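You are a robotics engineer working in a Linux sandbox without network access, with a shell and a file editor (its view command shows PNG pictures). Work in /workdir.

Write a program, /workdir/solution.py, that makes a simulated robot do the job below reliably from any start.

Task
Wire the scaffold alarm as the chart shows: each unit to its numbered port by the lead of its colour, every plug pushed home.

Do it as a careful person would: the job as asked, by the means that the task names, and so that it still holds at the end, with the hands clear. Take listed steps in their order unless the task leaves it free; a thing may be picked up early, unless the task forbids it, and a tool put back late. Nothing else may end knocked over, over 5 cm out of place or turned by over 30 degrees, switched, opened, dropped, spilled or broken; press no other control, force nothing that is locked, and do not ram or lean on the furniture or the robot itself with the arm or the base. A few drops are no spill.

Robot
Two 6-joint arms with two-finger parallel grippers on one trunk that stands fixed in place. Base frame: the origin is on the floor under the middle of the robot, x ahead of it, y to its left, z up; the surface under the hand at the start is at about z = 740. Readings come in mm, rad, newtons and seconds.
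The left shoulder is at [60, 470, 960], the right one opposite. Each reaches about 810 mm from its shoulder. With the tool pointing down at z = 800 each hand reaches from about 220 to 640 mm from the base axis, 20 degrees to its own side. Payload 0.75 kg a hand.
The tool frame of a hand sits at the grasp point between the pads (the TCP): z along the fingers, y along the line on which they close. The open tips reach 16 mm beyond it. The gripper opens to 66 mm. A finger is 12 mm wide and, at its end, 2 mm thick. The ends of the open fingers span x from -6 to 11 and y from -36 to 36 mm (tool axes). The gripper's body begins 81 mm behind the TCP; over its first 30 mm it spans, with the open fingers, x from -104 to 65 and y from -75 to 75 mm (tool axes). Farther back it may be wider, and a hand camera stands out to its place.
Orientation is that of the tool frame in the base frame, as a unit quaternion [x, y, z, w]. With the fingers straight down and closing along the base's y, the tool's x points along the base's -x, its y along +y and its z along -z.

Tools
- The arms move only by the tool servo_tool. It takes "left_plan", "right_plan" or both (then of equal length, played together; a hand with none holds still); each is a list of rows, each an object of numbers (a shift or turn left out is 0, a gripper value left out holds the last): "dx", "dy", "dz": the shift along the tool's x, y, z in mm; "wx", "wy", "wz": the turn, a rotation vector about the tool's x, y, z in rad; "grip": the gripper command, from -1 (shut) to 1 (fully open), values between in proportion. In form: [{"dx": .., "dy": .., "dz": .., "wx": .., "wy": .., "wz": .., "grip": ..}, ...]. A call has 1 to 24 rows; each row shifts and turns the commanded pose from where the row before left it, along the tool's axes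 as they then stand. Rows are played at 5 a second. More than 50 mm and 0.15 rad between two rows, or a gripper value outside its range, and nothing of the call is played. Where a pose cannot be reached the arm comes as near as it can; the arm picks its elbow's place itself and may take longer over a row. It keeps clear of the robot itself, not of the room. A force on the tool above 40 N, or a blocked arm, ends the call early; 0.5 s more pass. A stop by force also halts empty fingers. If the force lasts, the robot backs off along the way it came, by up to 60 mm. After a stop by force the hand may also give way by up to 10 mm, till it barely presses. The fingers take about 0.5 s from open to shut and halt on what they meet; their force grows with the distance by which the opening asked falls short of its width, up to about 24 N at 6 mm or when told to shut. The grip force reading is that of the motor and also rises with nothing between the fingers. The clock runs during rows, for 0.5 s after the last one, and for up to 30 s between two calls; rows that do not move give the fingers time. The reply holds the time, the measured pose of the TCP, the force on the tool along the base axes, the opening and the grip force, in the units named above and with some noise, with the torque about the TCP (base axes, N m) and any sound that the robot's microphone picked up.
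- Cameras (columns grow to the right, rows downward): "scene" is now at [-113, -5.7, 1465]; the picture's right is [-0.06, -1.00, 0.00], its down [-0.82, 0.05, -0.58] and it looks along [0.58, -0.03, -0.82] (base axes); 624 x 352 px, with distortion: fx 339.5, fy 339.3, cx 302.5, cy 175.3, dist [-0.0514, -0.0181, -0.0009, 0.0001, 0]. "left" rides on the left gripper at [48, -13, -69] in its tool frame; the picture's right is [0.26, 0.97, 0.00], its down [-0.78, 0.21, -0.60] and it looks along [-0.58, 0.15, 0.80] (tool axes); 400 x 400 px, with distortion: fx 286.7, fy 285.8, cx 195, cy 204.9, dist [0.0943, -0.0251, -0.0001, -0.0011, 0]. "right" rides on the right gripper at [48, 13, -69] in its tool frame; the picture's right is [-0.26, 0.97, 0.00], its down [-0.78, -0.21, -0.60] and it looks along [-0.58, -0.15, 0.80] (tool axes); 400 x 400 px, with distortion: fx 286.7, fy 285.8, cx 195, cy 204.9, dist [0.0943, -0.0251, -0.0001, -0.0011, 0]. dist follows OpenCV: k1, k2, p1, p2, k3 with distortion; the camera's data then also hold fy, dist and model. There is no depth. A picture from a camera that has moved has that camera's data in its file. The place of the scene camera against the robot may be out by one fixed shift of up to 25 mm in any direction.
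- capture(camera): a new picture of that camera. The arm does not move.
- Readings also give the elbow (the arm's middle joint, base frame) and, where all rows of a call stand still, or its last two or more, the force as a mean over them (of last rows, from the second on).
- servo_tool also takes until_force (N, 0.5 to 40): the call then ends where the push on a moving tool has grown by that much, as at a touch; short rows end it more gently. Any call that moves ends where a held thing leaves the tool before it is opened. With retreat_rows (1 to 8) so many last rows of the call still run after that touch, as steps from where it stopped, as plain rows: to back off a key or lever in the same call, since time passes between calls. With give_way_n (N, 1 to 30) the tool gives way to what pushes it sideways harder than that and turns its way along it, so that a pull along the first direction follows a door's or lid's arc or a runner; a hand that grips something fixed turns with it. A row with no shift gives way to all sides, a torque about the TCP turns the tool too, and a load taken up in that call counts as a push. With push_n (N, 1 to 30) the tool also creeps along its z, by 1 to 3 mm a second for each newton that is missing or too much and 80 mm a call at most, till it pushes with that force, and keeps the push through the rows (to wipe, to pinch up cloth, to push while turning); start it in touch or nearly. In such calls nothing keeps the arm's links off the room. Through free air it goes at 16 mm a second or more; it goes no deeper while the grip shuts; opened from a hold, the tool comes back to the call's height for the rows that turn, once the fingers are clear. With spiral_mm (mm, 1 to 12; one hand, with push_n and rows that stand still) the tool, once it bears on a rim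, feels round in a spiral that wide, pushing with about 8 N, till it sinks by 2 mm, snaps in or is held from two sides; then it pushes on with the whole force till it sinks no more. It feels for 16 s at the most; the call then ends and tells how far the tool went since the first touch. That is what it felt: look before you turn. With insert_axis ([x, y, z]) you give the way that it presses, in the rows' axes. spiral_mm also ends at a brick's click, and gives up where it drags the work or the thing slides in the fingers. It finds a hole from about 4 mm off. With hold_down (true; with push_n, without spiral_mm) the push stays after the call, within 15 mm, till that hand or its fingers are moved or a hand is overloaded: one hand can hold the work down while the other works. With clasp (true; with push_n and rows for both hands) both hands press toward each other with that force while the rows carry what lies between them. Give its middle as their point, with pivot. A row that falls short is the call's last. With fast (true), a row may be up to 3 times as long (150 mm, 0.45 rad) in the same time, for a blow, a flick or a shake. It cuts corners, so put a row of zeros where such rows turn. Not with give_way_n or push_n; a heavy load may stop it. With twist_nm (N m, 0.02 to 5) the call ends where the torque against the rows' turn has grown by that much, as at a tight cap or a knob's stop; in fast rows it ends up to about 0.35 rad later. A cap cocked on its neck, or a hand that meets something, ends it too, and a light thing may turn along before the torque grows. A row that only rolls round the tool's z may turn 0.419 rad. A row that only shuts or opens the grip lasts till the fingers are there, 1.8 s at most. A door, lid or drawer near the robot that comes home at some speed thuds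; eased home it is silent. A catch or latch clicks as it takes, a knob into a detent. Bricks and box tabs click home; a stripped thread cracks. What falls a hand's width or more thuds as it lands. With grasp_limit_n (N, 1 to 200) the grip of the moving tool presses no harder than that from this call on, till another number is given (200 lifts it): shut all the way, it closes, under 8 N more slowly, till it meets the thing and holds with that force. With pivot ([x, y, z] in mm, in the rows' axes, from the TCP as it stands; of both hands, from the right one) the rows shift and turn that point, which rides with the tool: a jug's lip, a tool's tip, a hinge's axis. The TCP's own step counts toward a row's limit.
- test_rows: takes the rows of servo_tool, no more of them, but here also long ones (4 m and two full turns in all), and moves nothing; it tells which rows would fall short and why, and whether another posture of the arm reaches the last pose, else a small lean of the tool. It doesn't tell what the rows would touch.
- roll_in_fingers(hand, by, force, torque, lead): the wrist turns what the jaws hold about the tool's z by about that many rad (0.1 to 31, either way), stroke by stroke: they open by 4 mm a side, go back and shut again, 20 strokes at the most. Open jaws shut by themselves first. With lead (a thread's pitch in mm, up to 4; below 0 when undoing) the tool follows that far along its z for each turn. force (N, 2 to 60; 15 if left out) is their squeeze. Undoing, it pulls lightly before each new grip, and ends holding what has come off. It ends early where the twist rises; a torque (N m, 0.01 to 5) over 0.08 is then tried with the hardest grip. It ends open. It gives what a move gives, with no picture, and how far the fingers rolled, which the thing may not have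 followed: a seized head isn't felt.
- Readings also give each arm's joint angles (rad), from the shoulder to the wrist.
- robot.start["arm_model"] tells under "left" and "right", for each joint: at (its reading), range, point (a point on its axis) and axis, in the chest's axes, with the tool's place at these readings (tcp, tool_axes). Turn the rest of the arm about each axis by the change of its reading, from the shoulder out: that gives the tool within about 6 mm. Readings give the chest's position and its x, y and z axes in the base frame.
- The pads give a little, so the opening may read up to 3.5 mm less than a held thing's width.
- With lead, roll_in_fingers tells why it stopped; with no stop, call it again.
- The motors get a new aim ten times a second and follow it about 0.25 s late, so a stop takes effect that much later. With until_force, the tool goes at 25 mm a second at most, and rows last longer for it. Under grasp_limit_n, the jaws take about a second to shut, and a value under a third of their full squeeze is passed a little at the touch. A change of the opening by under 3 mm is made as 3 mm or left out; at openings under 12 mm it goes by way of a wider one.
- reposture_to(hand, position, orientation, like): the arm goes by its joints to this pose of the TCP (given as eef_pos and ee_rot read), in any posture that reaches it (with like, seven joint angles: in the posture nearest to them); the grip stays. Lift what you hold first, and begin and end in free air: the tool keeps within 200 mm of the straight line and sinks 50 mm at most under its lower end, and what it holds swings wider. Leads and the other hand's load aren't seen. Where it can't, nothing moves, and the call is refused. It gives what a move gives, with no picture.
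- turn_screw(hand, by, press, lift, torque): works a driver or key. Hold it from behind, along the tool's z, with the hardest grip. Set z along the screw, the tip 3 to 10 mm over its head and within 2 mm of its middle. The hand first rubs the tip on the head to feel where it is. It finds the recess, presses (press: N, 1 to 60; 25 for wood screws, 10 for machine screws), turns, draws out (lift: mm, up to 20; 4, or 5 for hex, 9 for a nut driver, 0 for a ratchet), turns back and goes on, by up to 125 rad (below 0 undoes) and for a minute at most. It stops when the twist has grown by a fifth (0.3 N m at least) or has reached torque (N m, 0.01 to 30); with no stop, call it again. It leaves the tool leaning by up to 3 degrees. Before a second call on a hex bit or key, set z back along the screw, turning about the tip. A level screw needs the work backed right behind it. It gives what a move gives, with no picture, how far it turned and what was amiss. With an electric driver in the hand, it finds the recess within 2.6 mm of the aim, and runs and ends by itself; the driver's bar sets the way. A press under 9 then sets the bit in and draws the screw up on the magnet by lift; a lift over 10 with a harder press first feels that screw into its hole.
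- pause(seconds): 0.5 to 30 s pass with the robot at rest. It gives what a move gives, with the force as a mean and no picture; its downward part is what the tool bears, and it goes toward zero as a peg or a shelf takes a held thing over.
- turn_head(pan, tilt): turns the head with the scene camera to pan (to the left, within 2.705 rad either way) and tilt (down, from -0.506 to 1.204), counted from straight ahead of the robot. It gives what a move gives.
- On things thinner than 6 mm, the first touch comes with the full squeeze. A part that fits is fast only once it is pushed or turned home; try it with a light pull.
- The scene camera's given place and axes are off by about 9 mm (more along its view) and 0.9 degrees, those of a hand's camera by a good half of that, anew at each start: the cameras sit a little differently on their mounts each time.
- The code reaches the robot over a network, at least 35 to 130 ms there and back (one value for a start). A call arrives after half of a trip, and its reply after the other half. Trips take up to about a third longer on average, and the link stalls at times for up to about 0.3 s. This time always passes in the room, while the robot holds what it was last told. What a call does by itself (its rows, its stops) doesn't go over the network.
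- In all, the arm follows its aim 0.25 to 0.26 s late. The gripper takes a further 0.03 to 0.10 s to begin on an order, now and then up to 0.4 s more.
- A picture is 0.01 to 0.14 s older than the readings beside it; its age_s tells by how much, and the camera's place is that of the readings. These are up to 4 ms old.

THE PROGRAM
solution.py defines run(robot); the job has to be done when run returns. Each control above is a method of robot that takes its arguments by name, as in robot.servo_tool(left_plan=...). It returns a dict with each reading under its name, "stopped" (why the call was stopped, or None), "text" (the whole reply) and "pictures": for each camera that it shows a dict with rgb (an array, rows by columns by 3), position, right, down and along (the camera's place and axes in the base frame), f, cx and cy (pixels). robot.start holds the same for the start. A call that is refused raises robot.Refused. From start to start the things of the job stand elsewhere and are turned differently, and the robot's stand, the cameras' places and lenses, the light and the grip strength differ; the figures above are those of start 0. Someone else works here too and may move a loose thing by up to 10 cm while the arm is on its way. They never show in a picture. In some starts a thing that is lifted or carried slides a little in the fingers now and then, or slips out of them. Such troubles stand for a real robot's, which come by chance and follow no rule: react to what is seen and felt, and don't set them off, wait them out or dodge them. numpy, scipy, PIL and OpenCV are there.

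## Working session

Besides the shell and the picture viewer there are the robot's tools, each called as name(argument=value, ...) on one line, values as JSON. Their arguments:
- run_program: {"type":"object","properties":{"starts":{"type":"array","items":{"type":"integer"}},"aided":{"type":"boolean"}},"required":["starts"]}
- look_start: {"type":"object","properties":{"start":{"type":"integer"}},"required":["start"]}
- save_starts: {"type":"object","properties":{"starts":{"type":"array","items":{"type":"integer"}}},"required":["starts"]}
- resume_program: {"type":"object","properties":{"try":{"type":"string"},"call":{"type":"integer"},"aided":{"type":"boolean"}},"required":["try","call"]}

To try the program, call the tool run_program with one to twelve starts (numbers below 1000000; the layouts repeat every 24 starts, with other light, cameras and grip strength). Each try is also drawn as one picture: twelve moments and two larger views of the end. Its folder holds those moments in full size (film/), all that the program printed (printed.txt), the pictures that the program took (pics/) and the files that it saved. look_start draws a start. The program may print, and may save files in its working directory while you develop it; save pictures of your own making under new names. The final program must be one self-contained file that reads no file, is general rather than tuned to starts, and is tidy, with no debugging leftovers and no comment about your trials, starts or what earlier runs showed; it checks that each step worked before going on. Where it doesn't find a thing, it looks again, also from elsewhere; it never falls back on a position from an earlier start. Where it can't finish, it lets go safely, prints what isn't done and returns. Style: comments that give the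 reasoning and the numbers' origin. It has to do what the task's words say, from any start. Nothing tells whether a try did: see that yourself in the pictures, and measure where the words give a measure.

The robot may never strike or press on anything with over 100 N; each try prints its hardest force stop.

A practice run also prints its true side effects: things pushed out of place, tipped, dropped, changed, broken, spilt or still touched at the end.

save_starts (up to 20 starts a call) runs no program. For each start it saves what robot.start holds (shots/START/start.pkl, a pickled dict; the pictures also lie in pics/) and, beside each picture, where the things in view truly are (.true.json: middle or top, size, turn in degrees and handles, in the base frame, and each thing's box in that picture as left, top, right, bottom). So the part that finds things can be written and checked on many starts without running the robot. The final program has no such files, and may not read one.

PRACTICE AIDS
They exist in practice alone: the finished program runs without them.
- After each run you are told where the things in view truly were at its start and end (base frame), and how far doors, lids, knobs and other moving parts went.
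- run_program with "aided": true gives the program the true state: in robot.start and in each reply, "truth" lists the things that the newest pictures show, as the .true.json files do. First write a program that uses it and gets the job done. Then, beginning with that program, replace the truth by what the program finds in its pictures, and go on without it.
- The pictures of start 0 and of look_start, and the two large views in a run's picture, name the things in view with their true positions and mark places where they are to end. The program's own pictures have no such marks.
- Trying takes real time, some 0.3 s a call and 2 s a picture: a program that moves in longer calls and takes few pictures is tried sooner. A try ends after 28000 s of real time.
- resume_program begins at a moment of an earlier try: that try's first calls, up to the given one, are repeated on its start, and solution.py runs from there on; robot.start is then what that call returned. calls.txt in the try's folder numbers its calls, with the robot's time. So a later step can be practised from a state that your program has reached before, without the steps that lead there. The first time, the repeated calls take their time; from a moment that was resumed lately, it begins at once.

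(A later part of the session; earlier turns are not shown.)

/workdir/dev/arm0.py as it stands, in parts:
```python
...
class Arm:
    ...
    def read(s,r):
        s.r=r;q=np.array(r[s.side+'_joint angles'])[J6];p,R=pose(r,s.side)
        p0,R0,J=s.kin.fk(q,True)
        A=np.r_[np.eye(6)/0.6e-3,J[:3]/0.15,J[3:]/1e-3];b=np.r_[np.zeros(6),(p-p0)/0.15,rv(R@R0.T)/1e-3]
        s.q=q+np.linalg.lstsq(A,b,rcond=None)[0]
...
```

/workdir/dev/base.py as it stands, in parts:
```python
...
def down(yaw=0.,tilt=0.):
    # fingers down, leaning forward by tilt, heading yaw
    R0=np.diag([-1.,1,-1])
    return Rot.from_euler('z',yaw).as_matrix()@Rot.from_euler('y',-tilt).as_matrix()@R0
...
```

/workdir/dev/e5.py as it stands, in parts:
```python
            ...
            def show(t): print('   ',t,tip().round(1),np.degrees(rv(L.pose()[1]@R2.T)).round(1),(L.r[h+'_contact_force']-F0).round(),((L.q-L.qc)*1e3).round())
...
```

View /workdir/m1.png

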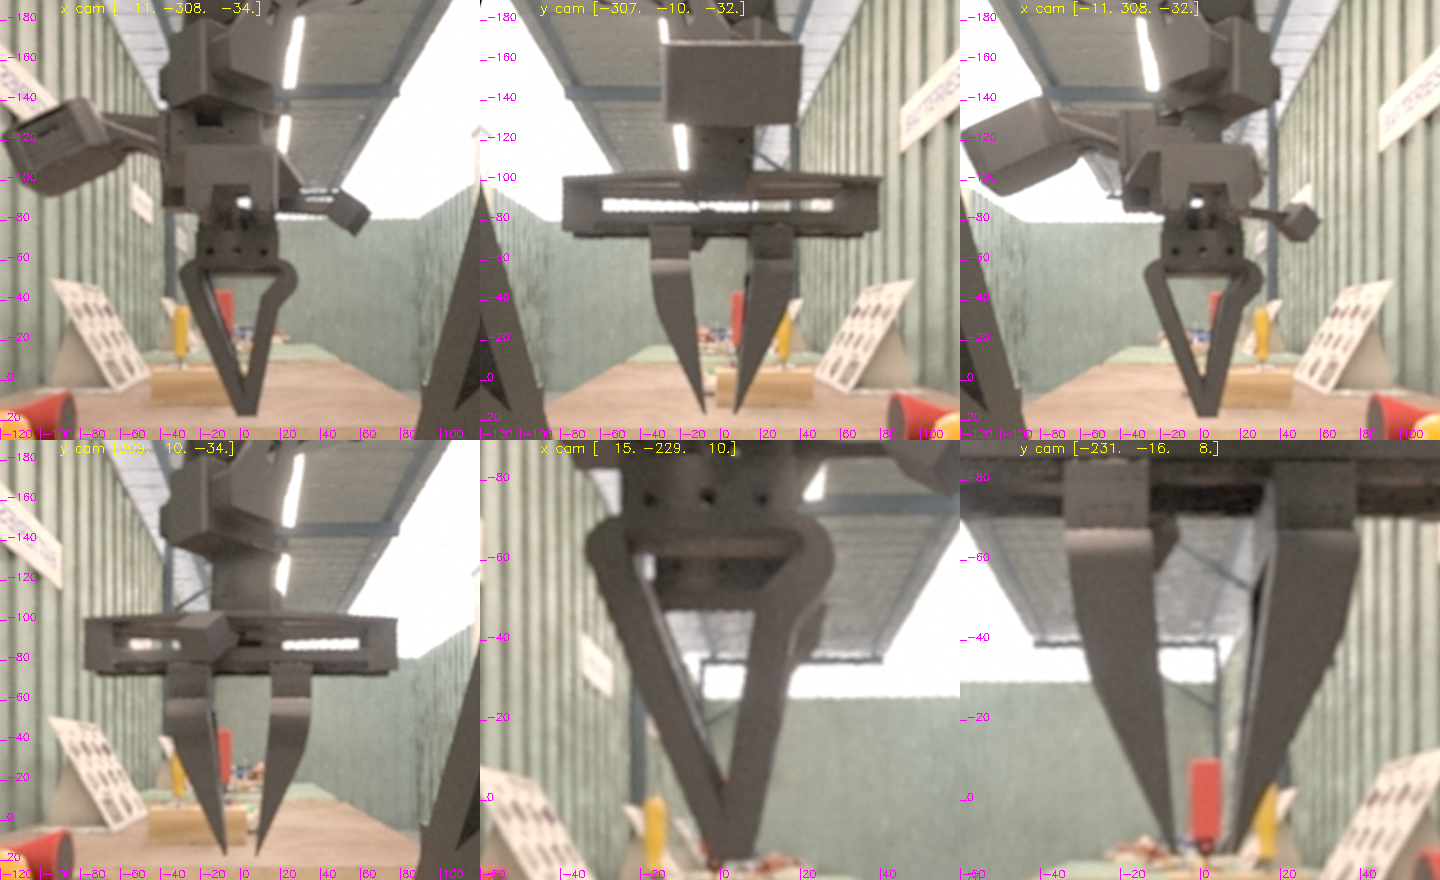

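```bash
cd /workdir
mkdir -p src; cat > src/a_head.py <<'EOF'
"""Wire the scaffold alarm: each unit to its numbered port by the lead of its colour.

The head camera finds the row of units.  Each arm then calibrates its joint readings and its
camera on the row's sockets, and the hand cameras map the loose plugs.  Plug by plug, a hand
takes the body between its fingertips, measures how it sits there, leads the pin into the socket
and pushes it home along its axis.  At the end all sixteen sockets are looked at once more.

Lengths are in mm and angles in rad.  Unless said otherwise, places are in the site frame: its
origin is on the table under the middle of the hub's face, x points into that face, y to the left
and z up.
"""
import cv2
import numpy as np
from scipy.spatial.transform import Rotation

# ---------------------------------------------------------------------------------------------
# The equipment.  Its dimensions were measured by triangulation in hand-camera pictures.

SOCKET_Z = 36.0
UNIT_Y = {"BATTERY": 385.0, "SIREN": 320.0, "BEACON": 255.0, "KEYPAD": 190.0,
          "MOTION": -190.0, "CAMERA": -255.0, "GATE": -320.0, "LAMP": -385.0}
PORT_Y = {f"port {n}": 162.0 - 36.0 * n for n in range(1, 9)}
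SOCKETS = {name: np.array([0.0, y, SOCKET_Z]) for name, y in {**UNIT_Y, **PORT_Y}.items()}
UNIT_PAINT = {"BATTERY": (45, 42, 45), "SIREN": (180, 30, 30), "BEACON": (50, 48, 52),
              "KEYPAD": (90, 90, 100), "MOTION": (205, 200, 195), "CAMERA": (205, 200, 195),
              "GATE": (25, 115, 55), "LAMP": (210, 170, 20)}
UNIT_TOP = {"BATTERY": 80, "SIREN": 118, "BEACON": 114, "KEYPAD": 73,
            "MOTION": 108, "CAMERA": 112, "GATE": 86, "LAMP": 114}
BOARD_TOP, UNIT_BOX_TOP, HUB_TOP = 14.0, 68.0, 80.0
UNIT_HALF, HUB_HALF, BOARD_HALF = 27.0, 150.0, 432.0

# A plug, along its own x from the middle of its square body.
BODY_HALF = np.array([13.0, 6.5, 6.5])
PIN_TIP, PIN_RADIUS = 22.0, 2.25
BOOT_END, BOOT_RADII = -23.0, (4.0, 2.9)
PIN_LENGTH = PIN_TIP - BODY_HALF[0]

CHART = {"red": ("BATTERY", "port 1"), "orange": ("BEACON", "port 2"), "white": ("SIREN", "port 3"),
         "green": ("MOTION", "port 4"), "blue": ("KEYPAD", "port 5"), "yellow": ("GATE", "port 6"),
         "purple": ("CAMERA", "port 7"), "black": ("LAMP", "port 8")}

X, Y, Z = np.eye(3)
RNG = np.random.default_rng(0)


class Failed(Exception):
    """A step did not work; the message says which."""


# ---------------------------------------------------------------------------------------------
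# Geometry

def turn(vector):
    return cv2.Rodrigues(np.asarray(vector, float))[0]


def turn_of(matrix):
    return Rotation.from_matrix(matrix).as_rotvec()


def wrap(angle):
    return (angle + np.pi) % (2 * np.pi) - np.pi


def frame(yaw, tilt=0.0, roll=0.0):
    """Axes with x heading along yaw, rolled about that heading and then raised by tilt."""
    return Rotation.from_euler("ZXY", np.stack(np.broadcast_arrays(yaw, roll, -tilt), -1)).as_matrix()


FINGERS_DOWN = np.diag([-1.0, 1.0, -1.0])


def hand_axes(yaw, tilt, roll=0.0):
    """Tool axes with the camera looking along yaw and the fingers pointing down and, by tilt, ahead."""
    return frame(yaw, tilt, roll) @ FINGERS_DOWN


def hand_angles(axes):
    yaw, roll, pitch = Rotation.from_matrix(axes @ FINGERS_DOWN).as_euler("ZXY")
    return np.array([yaw, -pitch, roll])


def grid(*ranges):
    return np.stack(np.meshgrid(*ranges, indexing="ij"), -1).reshape(-1, len(ranges)).astype(float)


def climb(score, start, spread, rounds=6, count=300):
    """Maximise score by the cross-entropy method: sample, keep the best tenth, narrow down."""
    best, cover = np.array(start, float), np.diag(np.square(spread, dtype=float))
    middle, top = best, -np.inf
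    for _ in range(rounds):
        tries = middle + RNG.standard_normal((count, len(best))) @ np.linalg.cholesky(cover).T
        tries[0], tries[1] = best, middle
        values = score(tries)
        order = np.argsort(-values)
        best, top, elite = tries[order[0]], values[order[0]], tries[order[:count // 10]]
        middle, cover = elite.mean(0), 0.85 * np.cov(elite.T) + 0.15 * cover
    return best, top


# ---------------------------------------------------------------------------------------------
# Pictures

def finger_planes(opening, side, margin):
    """Half-spaces (n, d), n.p <= d in tool axes, that enclose one finger: a wedge 10 mm wide and
    1.5 mm thick at its tip, 16.5 mm beyond the TCP, that grows towards the gripper's body."""
    planes = [((0, 0, 1), 16.5), ((0, 0, -1), 75.0),
              ((0, -side, 0), -opening / 2), ((0, side, 0.38), opening / 2 + 7.8),
              ((-1, 0, 0.39), 8.5), ((1, 0, 0.33), 13.5)]
    return [(np.array(n, float), d + margin) for n, d in planes]


class View:
    """A picture with its camera's lens and its place and axes."""

    def __init__(self, picture, place=None, axes=None):
        self.rgb = np.asarray(picture["rgb"], np.float32)
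        self.focal = np.array([picture["f"], picture.get("fy", picture["f"])])
        self.centre = np.array([picture["cx"], picture["cy"]])
        self.lens = np.array(picture.get("dist", np.zeros(5)), float)
        self.size = np.array(self.rgb.shape[1::-1])
        self.place = np.array(picture["position"], float) if place is None else place
        self.axes = np.column_stack([picture[k] for k in ("right", "down", "along")]) if axes is None else axes
        self.clear = np.ones(self.rgb.shape[:2], np.float32)

    def pixels(self, points):
        """Where points show.  Those behind or far beside the lens are put outside the picture."""
        local = ((points - self.place) @ self.axes).astype(np.float32)
        depth = np.maximum(local[..., 2], 1.0)
        a, b = local[..., 0] / depth, local[..., 1] / depth
        r2 = np.minimum(a * a + b * b, 2.0)
        k1, k2, p1, p2, k3 = self.lens.tolist()
        radial = 1 + r2 * (k1 + r2 * (k2 + r2 * k3))
        u = (a * radial + 2 * p1 * a * b + p2 * (r2 + 2 * a * a)) * float(self.focal[0]) + float(self.centre[0])
        v = (b * radial + 2 * p2 * a * b + p1 * (r2 + 2 * b * b)) * float(self.focal[1]) + float(self.centre[1])
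        return np.where(((r2 < 1.8) & (depth > 1.0))[..., None], np.stack([u, v], -1), np.float32(-99))

    def rays(self, pixels):
        lens = np.array([[self.focal[0], 0, self.centre[0]], [0, self.focal[1], self.centre[1]], [0, 0, 1]])
        flat = cv2.undistortPoints(np.asarray(pixels, float).reshape(-1, 1, 2), lens, self.lens).reshape(-1, 2)
        return np.column_stack([flat, np.ones(len(flat))]) @ self.axes.T

    def mask_fingers(self, tool_place, tool_axes, opening, margin=1.5):
        """Mark the pixels whose rays meet a finger (every other pixel is fine enough)."""
        columns, rows = np.arange(0, self.size[0], 2) + 0.5, np.arange(0, self.size[1], 2) + 0.5
        rays = self.rays(grid(rows, columns)[:, ::-1]) @ tool_axes
        eye = (self.place - tool_place) @ tool_axes
        hidden = np.zeros(len(rays), bool)
        for side in (-1, 1):
            enter, leave = np.zeros(len(rays)), np.full(len(rays), 1e4)
            for normal, limit in finger_planes(opening, side, margin):
                rate = rays @ normal
                reach = (limit - eye @ normal) / np.where(np.abs(rate) < 1e-9, 1e-9, rate)
                enter = np.where(rate < 0, np.maximum(enter, reach), enter)
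                leave = np.where(rate >= 0, np.minimum(leave, reach), leave)
            hidden |= enter < leave
        self.clear = cv2.resize(np.float32(~hidden).reshape(len(rows), -1), tuple(self.size.tolist()))


def sample(image, pixels):
    """Bilinear values of image at an array of pixels; 0 outside it."""
    table = np.asarray(pixels, np.float32).reshape(len(pixels), -1, 2)
    return cv2.remap(image, table, None, cv2.INTER_LINEAR).reshape(pixels.shape[:-1] + image.shape[2:])

EOF
cat > src/c_row.py <<'EOF'

# ---------------------------------------------------------------------------------------------
# The row of units, and calibration on its sockets

def row_paint(pitch):
    """Points spread over the row's front and the table before it, with the colour of each."""
    patches = [(0, y - UNIT_HALF, y + UNIT_HALF, BOARD_TOP, UNIT_BOX_TOP, UNIT_PAINT[name])
               for name, y in UNIT_Y.items()]
    patches += [(0, -HUB_HALF, HUB_HALF, BOARD_TOP, HUB_TOP, (210, 205, 195)),
                (-4, -BOARD_HALF, BOARD_HALF, 0, BOARD_TOP, (150, 115, 70)),
                (15, UNIT_Y["BEACON"] - 16, UNIT_Y["BEACON"] + 16, 74, 106, (230, 120, 15))]
    points, colours = [], []
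    for x, y0, y1, z0, z1, colour in patches:
        spread = [np.linspace(a, b, 2 * max(1, round((b - a) / pitch)) + 1)[1::2] for a, b in ((y0, y1), (z0, z1))]
        points.append(grid([x], *spread))
        colours.append(np.tile(colour, (len(points[-1]), 1)))
    points.append(grid([-14, -28], np.arange(-BOARD_HALF, BOARD_HALF, 2 * pitch), [0]))
    colours.append(np.full((len(points[-1]), 3), 150))
    return np.vstack(points), np.vstack(colours)


def paint_match(view, pitch, blur):
    """A function that rates placings of row_paint's points by correlating their colours with the
    picture's.  Logarithms with each channel's mean taken off ignore exposure and colour cast."""
    points, colours = row_paint(pitch)
    wanted = np.log(colours + 20.0).astype(np.float32)
    image = np.log(cv2.GaussianBlur(view.rgb, (0, 0), blur) + 20)

    def match(placed):
        pixels = view.pixels(placed)
        weight = sample(view.clear, pixels)[..., None]
        count = weight.sum(1, keepdims=True) + 1e-3
        seen = sample(image, pixels)
        seen = (seen - (seen * weight).sum(1, keepdims=True) / count) * weight
        model = (wanted - (wanted * weight).sum(1, keepdims=True) / count) * weight
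        agreement = (seen * model).sum((1, 2)) / np.sqrt((seen ** 2).sum((1, 2)) * (model ** 2).sum((1, 2)) + 1e-3)
        # A handful of points can match anything.
        return agreement * (count / (count + 0.05 * len(points))).ravel()

    return points, match


def find_row(view, table_z):
    """The row's x, y and yaw in the base frame from a head-camera picture, and how well it fits."""
    def rate(points, match):
        def score(tries):
            origins = np.column_stack([tries[:, :2], np.full(len(tries), table_z)])
            return match(points @ frame(tries[:, 2]).transpose(0, 2, 1) + origins[:, None])
        return score

    # Anywhere within the arms' reach, and facing the robot.
    tries = grid(np.arange(340, 780, 16), np.arange(-272, 273, 16), np.arange(-0.36, 0.37, 0.06))
    coarse = rate(*paint_match(view, 22, 2.5))
    values = np.concatenate([coarse(part) for part in np.array_split(tries, 12)])
    return climb(rate(*paint_match(view, 9, 1.0)), tries[values.argmax()], [10, 10, 0.03])


def align_row(view):
    """Shift and turn a hand's view till the row's paint matches it; gives how well it then does.
    The spreads allow for the errors of the head camera (35 mm) and of the wrist (6 degrees)."""
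    def moves(tries):
        return Rotation.from_rotvec(tries[:, 3:]).as_matrix(), view.place + tries[:, :3]

    best = np.zeros(6)
    doubt = np.array([25, 25, 15, 0.06, 0.06, 0.06])
    for pitch, blur, spread, count in ((13, 6.0, doubt, 1500), (6, 2.0, doubt / 5, 300)):
        points, match = paint_match(view, pitch, blur)

        def score(tries):
            turns, places = moves(tries)
            return match((points - places[:, None]) @ turns + view.place) - 0.004 * ((tries / doubt) ** 2).sum(1)

        best, quality = climb(score, best, spread, 8, count)
    turns, places = moves(best[None])
    view.place, view.axes = places[0], turns[0] @ view.axes
    return quality


def socket_response(view, socket, reach, step=0.4):
    """How much each point of the face within reach of a socket looks like one: a hole 6.5 mm
    wide that is darker than every quarter of the ring round it."""
    half, rim = int(reach / step), int(5.6 / step)
    offsets = np.arange(-half - rim, half + rim + 1) * step
    pixels = view.pixels((socket + grid([0], offsets, offsets)).reshape(len(offsets), -1, 3))
    grey = sample(view.rgb.mean(2), pixels)
    a, b = np.meshgrid(*[np.arange(-rim, rim + 1) * step] * 2)
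    radius = np.hypot(a, b)
    ring = (radius > 3.7) & (radius < 5.5)

    def mean(image, kernel):
        return cv2.filter2D(image, -1, np.float32(kernel / kernel.sum()))[rim:-rim, rim:-rim]

    hole = mean(grey, radius < 2.8)
    quarters = np.array([mean(grey, ring & (np.abs(across) <= along))
                         for along, across in ((a, b), (-a, b), (b, a), (-b, a))])
    around = (quarters.min(0) + quarters.mean(0)) / 2
    response = (around - hole) / (around + hole + 20)
    return np.where((quarters.min(0) > hole) & (mean(sample(view.clear, pixels), radius < 5.5) > 0.97), response, 0)


def find_sockets(view, names, reach, step=0.4):
    """The pixels of those named sockets that show.  One shift, of up to reach, is sought for all
    of them together, so that a digit or a letter can't pass for a hole."""
    responses = {}
    for name in names:
        way = SOCKETS[name] - view.place
        distance = np.linalg.norm(way)
        pixel = view.pixels(SOCKETS[name])
        # Farther off or more aslant, a hole is under 3 pixels wide.
        if way[0] / distance ** 2 > 1 / 550 and way[0] > 0.4 * distance and np.all((pixel > 0) & (pixel < view.size)):
            responses[name] = socket_response(view, SOCKETS[name], reach, step)
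    if not responses:
        return {}
    slack = np.ones((2 * int(2.5 / step) + 1,) * 2, np.uint8)
    total = sum(cv2.dilate(r, slack) + 0.3 * r for r in responses.values())
    near = np.zeros(total.shape, np.uint8)
    near[np.unravel_index(total.argmax(), total.shape)] = 1
    near = cv2.dilate(near, slack, iterations=2)
    found = {}
    for name, response in responses.items():
        i, j = np.unravel_index((response * near).argmax(), response.shape)
        patch = response[max(i - 1, 0):i + 2, max(j - 1, 0):j + 2]
        if patch.shape == (3, 3) and patch.min() > 0 and patch.max() == patch[1, 1] > 0.17:
            # The top of a parabola through the peak and its neighbours.
            fine = [(line[2] - line[0]) / (2 * (2 * line[1] - line[0] - line[2]) + 1e-9) for line in (patch[:, 1], patch[1])]
            shift = (np.array([i, j]) + fine - len(response) // 2) * step
            found[name] = view.pixels(SOCKETS[name] + np.r_[0, shift])
    return found


class Calibration:
    """The row's place in the base frame and, for each arm, the constant errors of its six joint
    readings and of its camera's mount: fitted together to all sightings of sockets so far."""

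    # The task's figures: the wrist is out by degrees, the big joints by millimetres at the hand,
    # a hand camera by 5 mm and half a degree.
    ARM_DOUBT = [0.015] * 3 + [0.035] * 3 + [4.0] * 3 + [0.006] * 3
    DOUBT = np.array([30.0, 30.0, 2.0, 0.03] + ARM_DOUBT + ARM_DOUBT)

    def __init__(self, table_z):
        self.prior = np.zeros(len(self.DOUBT))
        self.prior[2] = table_z
        self.values = self.prior.copy()
        self.sightings = []

    def set_row(self, x, y, yaw):
        self.prior[[0, 1, 3]] = self.values[[0, 1, 3]] = x, y, yaw

    def site(self):
        return self.values[:3], turn(Z * self.values[3])

    def of(self, arm):
        """The joint errors and the camera's shift and turn of one arm."""
        own = self.values[4 + 12 * arm.index:][:12]
        return own[:6], own[6:9], own[9:]

    def add(self, arm, joints, view, sockets):
        if sockets:
            local = view.rays(list(sockets.values())) @ view.axes
            self.sightings.append((arm, joints, np.array([SOCKETS[name] for name in sockets]), local[:, :2]))
            for _ in range(6):
                if self.improve() < 0.01:
                    break

    def improve(self):
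        """One Gauss-Newton step; a sighting is good to about 0.4 pixels, 0.0014 rad."""
        normal = np.diag(self.DOUBT ** -2.0)
        slope = normal @ (self.values - self.prior)
        origin, site = self.site()
        misses = []
        for arm, joints, points, seen in self.sightings:
            place, axes, jacobian = arm.chain.forward(joints + self.of(arm)[0], jacobian=True)
            eye, view = arm.camera_on(place, axes)
            levers = points @ site.T
            world = levers + origin
            local = (world - eye) @ view
            # How each point moves against the camera, in base axes, with each unknown.
            motion = np.zeros((len(points), len(self.values), 3))
            first = 4 + 12 * arm.index
            motion[:, :3] = np.eye(3)
            motion[:, 3] = np.cross(Z, levers)
            motion[:, first:first + 6] = -jacobian[:3].T - np.cross(jacobian[3:].T, (world - place)[:, None])
            motion[:, first + 6:first + 9] = -axes.T
            motion[:, first + 9:first + 12] = -np.cross(axes.T, (world - eye)[:, None])
            motion = motion @ view
            flat = local[:, :2] / local[:, 2:]
            rates = (motion[..., :2] - motion[..., 2:] * flat[:, None]) / local[:, 2, None, None] / 0.0014
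            miss = (flat - seen) / 0.0014
            # Outliers count less, judged against their own picture: a new one may be far off as a whole.
            size = np.linalg.norm(miss, axis=1)
            weight = 1 / np.maximum(1, size / 1.5) / np.maximum(1, size / (3 * np.median(size) + 3))
            normal += np.einsum("n,nai,nbi->ab", weight, rates, rates)
            slope += np.einsum("n,nai,ni->a", weight, rates, miss)
            misses.append(size)
        step = np.linalg.solve(normal, slope)
        self.values -= step
        self.miss = 0.4 * np.median(np.concatenate(misses))
        return np.abs(step / self.DOUBT).max()

EOF
cat > dev/t1.py <<'EOF'
exec(open('src/a_head.py').read());exec(open('src/c_row.py').read())
import pickle,time
out=[]
for s in range(24):
    S=pickle.load(open(f'shots/{s}/start.pkl','rb'));t=time.time()
    b,q=find_row(View(S['pictures']['scene']),740.);out.append(b)
    print(s,b[:2].round(),np.degrees(b[2]).round(1),round(float(q),2),round(time.time()-t,1),end=' | ' if s%2==0 else '\n')
np.save('dev/rows.npy',out)
EOF
python3 dev/t1.py
```

```text
0 [535. -86.] 0.1 0.85 0.6 | 1 [598.  48.] 0.3 0.79 0.6
2 [479. -59.] -1.1 0.84 0.5 | 3 [516.  33.] -0.0 0.79 0.5
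4 [535. -45.] 0.1 0.82 0.6 | 5 [533. -39.] 0.3 0.85 0.5
6 [506. -64.] 0.3 0.86 0.6 | 7 [492.  13.] 0.0 0.79 0.6
8 [569.  -8.] -0.5 0.85 0.5 | 9 [488.   2.] -0.2 0.87 0.5
10 [ 524. -115.] -0.5 0.84 0.5 | 11 [574. -44.] 0.5 0.64 0.5
12 [506.  14.] 1.8 0.83 0.5 | 13 [557.  -0.] 0.5 0.75 0.5
14 [527. -11.] -0.1 0.8 0.5 | 15 [503.  24.] 0.5 0.86 0.5
16 [564.  -5.] 0.5 0.85 0.5 | 17 [490.  48.] 0.8 0.86 0.5
18 [ 439. -124.] 0.2 0.87 0.5 | 19 [580.  54.] 0.4 0.85 0.5
20 [563.  42.] -0.7 0.78 0.5 | 21 [553.  64.] 0.3 0.65 0.5
22 [465.  89.] -0.1 0.87 0.5 | 23 [453. 122.] -1.0 0.85 0.5
```

```bash
cd /workdir; ls; ls dev src runs; cat src/a_head.py
```

```text
dev
m1.png
m2.png
mask_left.png
mask_right.png
pics
runs
shots
solution.py
src
start0
dev:
a1.py
a2.py
a3.py
a4.py
a5.py
a6.py
a7.py
a8.py
a9.py
arm0.py
base.py
e1.py
e2.py
e3.py
e4.py
e5.py
e6.py
mont.py
rows.npy
sfm.py
t1.py

runs:
003_start9
004_start9
005_start9
006_start9
007_start9
008_start9

src:
a_head.py
c_row.py
"""Wire the scaffold alarm: each unit to its numbered port by the lead of its colour.

The head camera finds the row of units.  Each arm then calibrates its joint readings and its
camera on the row's sockets, and the hand cameras map the loose plugs.  Plug by plug, a hand
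takes the body between its fingertips, measures how it sits there, leads the pin into the socket
and pushes it home along its axis.  At the end all sixteen sockets are looked at once more.

Lengths are in mm and angles in rad.  Unless said otherwise, places are in the site frame: its
origin is on the table under the middle of the hub's face, x points into that face, y to the left
and z up.
"""
import cv2
import numpy as np
from scipy.spatial.transform import Rotation

# ---------------------------------------------------------------------------------------------
# The equipment.  Its dimensions were measured by triangulation in hand-camera pictures.

SOCKET_Z = 36.0
UNIT_Y = {"BATTERY": 385.0, "SIREN": 320.0, "BEACON": 255.0, "KEYPAD": 190.0,
          "MOTION": -190.0, "CAMERA": -255.0, "GATE": -320.0, "LAMP": -385.0}
PORT_Y = {f"port {n}": 162.0 - 36.0 * n for n in range(1, 9)}
SOCKETS = {name: np.array([0.0, y, SOCKET_Z]) for name, y in {**UNIT_Y, **PORT_Y}.items()}
UNIT_PAINT = {"BATTERY": (45, 42, 45), "SIREN": (180, 30, 30), "BEACON": (50, 48, 52),
              "KEYPAD": (90, 90, 100), "MOTION": (205, 200, 195), "CAMERA": (205, 200, 195),
              "GATE": (25, 115, 55), "LAMP": (210, 170, 20)}
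UNIT_TOP = {"BATTERY": 80, "SIREN": 118, "BEACON": 114, "KEYPAD": 73,
            "MOTION": 108, "CAMERA": 112, "GATE": 86, "LAMP": 114}
BOARD_TOP, UNIT_BOX_TOP, HUB_TOP = 14.0, 68.0, 80.0
UNIT_HALF, HUB_HALF, BOARD_HALF = 27.0, 150.0, 432.0

# A plug, along its own x from the middle of its square body.
BODY_HALF = np.array([13.0, 6.5, 6.5])
PIN_TIP, PIN_RADIUS = 22.0, 2.25
BOOT_END, BOOT_RADII = -23.0, (4.0, 2.9)
PIN_LENGTH = PIN_TIP - BODY_HALF[0]

CHART = {"red": ("BATTERY", "port 1"), "orange": ("BEACON", "port 2"), "white": ("SIREN", "port 3"),
         "green": ("MOTION", "port 4"), "blue": ("KEYPAD", "port 5"), "yellow": ("GATE", "port 6"),
         "purple": ("CAMERA", "port 7"), "black": ("LAMP", "port 8")}

X, Y, Z = np.eye(3)
RNG = np.random.default_rng(0)


class Failed(Exception):
    """A step did not work; the message says which."""


# ---------------------------------------------------------------------------------------------
# Geometry

def turn(vector):
    return cv2.Rodrigues(np.asarray(vector, float))[0]


def turn_of(matrix):
    return Rotation.from_matrix(matrix).as_rotvec()


def wrap(angle):
    return (angle + np.pi) % (2 * np.pi) - np.pi


def frame(yaw, tilt=0.0, roll=0.0):
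    """Axes with x heading along yaw, rolled about that heading and then raised by tilt."""
    return Rotation.from_euler("ZXY", np.stack(np.broadcast_arrays(yaw, roll, -tilt), -1)).as_matrix()


FINGERS_DOWN = np.diag([-1.0, 1.0, -1.0])


def hand_axes(yaw, tilt, roll=0.0):
    """Tool axes with the camera looking along yaw and the fingers pointing down and, by tilt, ahead."""
    return frame(yaw, tilt, roll) @ FINGERS_DOWN


def hand_angles(axes):
    yaw, roll, pitch = Rotation.from_matrix(axes @ FINGERS_DOWN).as_euler("ZXY")
    return np.array([yaw, -pitch, roll])


def grid(*ranges):
    return np.stack(np.meshgrid(*ranges, indexing="ij"), -1).reshape(-1, len(ranges)).astype(float)


def climb(score, start, spread, rounds=6, count=300):
    """Maximise score by the cross-entropy method: sample, keep the best tenth, narrow down."""
    best, cover = np.array(start, float), np.diag(np.square(spread, dtype=float))
    middle, top = best, -np.inf
    for _ in range(rounds):
        tries = middle + RNG.standard_normal((count, len(best))) @ np.linalg.cholesky(cover).T
        tries[0], tries[1] = best, middle
        values = score(tries)
        order = np.argsort(-values)
        best, top, elite = tries[order[0]], values[order[0]], tries[order[:count // 10]]
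        middle, cover = elite.mean(0), 0.85 * np.cov(elite.T) + 0.15 * cover
    return best, top


# ---------------------------------------------------------------------------------------------
# Pictures

def finger_planes(opening, side, margin):
    """Half-spaces (n, d), n.p <= d in tool axes, that enclose one finger: a wedge 10 mm wide and
    1.5 mm thick at its tip, 16.5 mm beyond the TCP, that grows towards the gripper's body."""
    planes = [((0, 0, 1), 16.5), ((0, 0, -1), 75.0),
              ((0, -side, 0), -opening / 2), ((0, side, 0.38), opening / 2 + 7.8),
              ((-1, 0, 0.39), 8.5), ((1, 0, 0.33), 13.5)]
    return [(np.array(n, float), d + margin) for n, d in planes]


class View:
    """A picture with its camera's lens and its place and axes."""

    def __init__(self, picture, place=None, axes=None):
        self.rgb = np.asarray(picture["rgb"], np.float32)
        self.focal = np.array([picture["f"], picture.get("fy", picture["f"])])
        self.centre = np.array([picture["cx"], picture["cy"]])
        self.lens = np.array(picture.get("dist", np.zeros(5)), float)
        self.size = np.array(self.rgb.shape[1::-1])
        self.place = np.array(picture["position"], float) if place is None else place
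        self.axes = np.column_stack([picture[k] for k in ("right", "down", "along")]) if axes is None else axes
        self.clear = np.ones(self.rgb.shape[:2], np.float32)

    def pixels(self, points):
        """Where points show.  Those behind or far beside the lens are put outside the picture."""
        local = ((points - self.place) @ self.axes).astype(np.float32)
        depth = np.maximum(local[..., 2], 1.0)
        a, b = local[..., 0] / depth, local[..., 1] / depth
        r2 = np.minimum(a * a + b * b, 2.0)
        k1, k2, p1, p2, k3 = self.lens.tolist()
        radial = 1 + r2 * (k1 + r2 * (k2 + r2 * k3))
        u = (a * radial + 2 * p1 * a * b + p2 * (r2 + 2 * a * a)) * float(self.focal[0]) + float(self.centre[0])
        v = (b * radial + 2 * p2 * a * b + p1 * (r2 + 2 * b * b)) * float(self.focal[1]) + float(self.centre[1])
        return np.where(((r2 < 1.8) & (depth > 1.0))[..., None], np.stack([u, v], -1), np.float32(-99))

    def rays(self, pixels):
        lens = np.array([[self.focal[0], 0, self.centre[0]], [0, self.focal[1], self.centre[1]], [0, 0, 1]])
        flat = cv2.undistortPoints(np.asarray(pixels, float).reshape(-1, 1, 2), lens, self.lens).reshape(-1, 2)
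        return np.column_stack([flat, np.ones(len(flat))]) @ self.axes.T

    def mask_fingers(self, tool_place, tool_axes, opening, margin=1.5):
        """Mark the pixels whose rays meet a finger (every other pixel is fine enough)."""
        columns, rows = np.arange(0, self.size[0], 2) + 0.5, np.arange(0, self.size[1], 2) + 0.5
        rays = self.rays(grid(rows, columns)[:, ::-1]) @ tool_axes
        eye = (self.place - tool_place) @ tool_axes
        hidden = np.zeros(len(rays), bool)
        for side in (-1, 1):
            enter, leave = np.zeros(len(rays)), np.full(len(rays), 1e4)
            for normal, limit in finger_planes(opening, side, margin):
                rate = rays @ normal
                reach = (limit - eye @ normal) / np.where(np.abs(rate) < 1e-9, 1e-9, rate)
                enter = np.where(rate < 0, np.maximum(enter, reach), enter)
                leave = np.where(rate >= 0, np.minimum(leave, reach), leave)
            hidden |= enter < leave
        self.clear = cv2.resize(np.float32(~hidden).reshape(len(rows), -1), tuple(self.size.tolist()))


def sample(image, pixels):
    """Bilinear values of image at an array of pixels; 0 outside it."""
    table = np.asarray(pixels, np.float32).reshape(len(pixels), -1, 2)
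    return cv2.remap(image, table, None, cv2.INTER_LINEAR).reshape(pixels.shape[:-1] + image.shape[2:])
```

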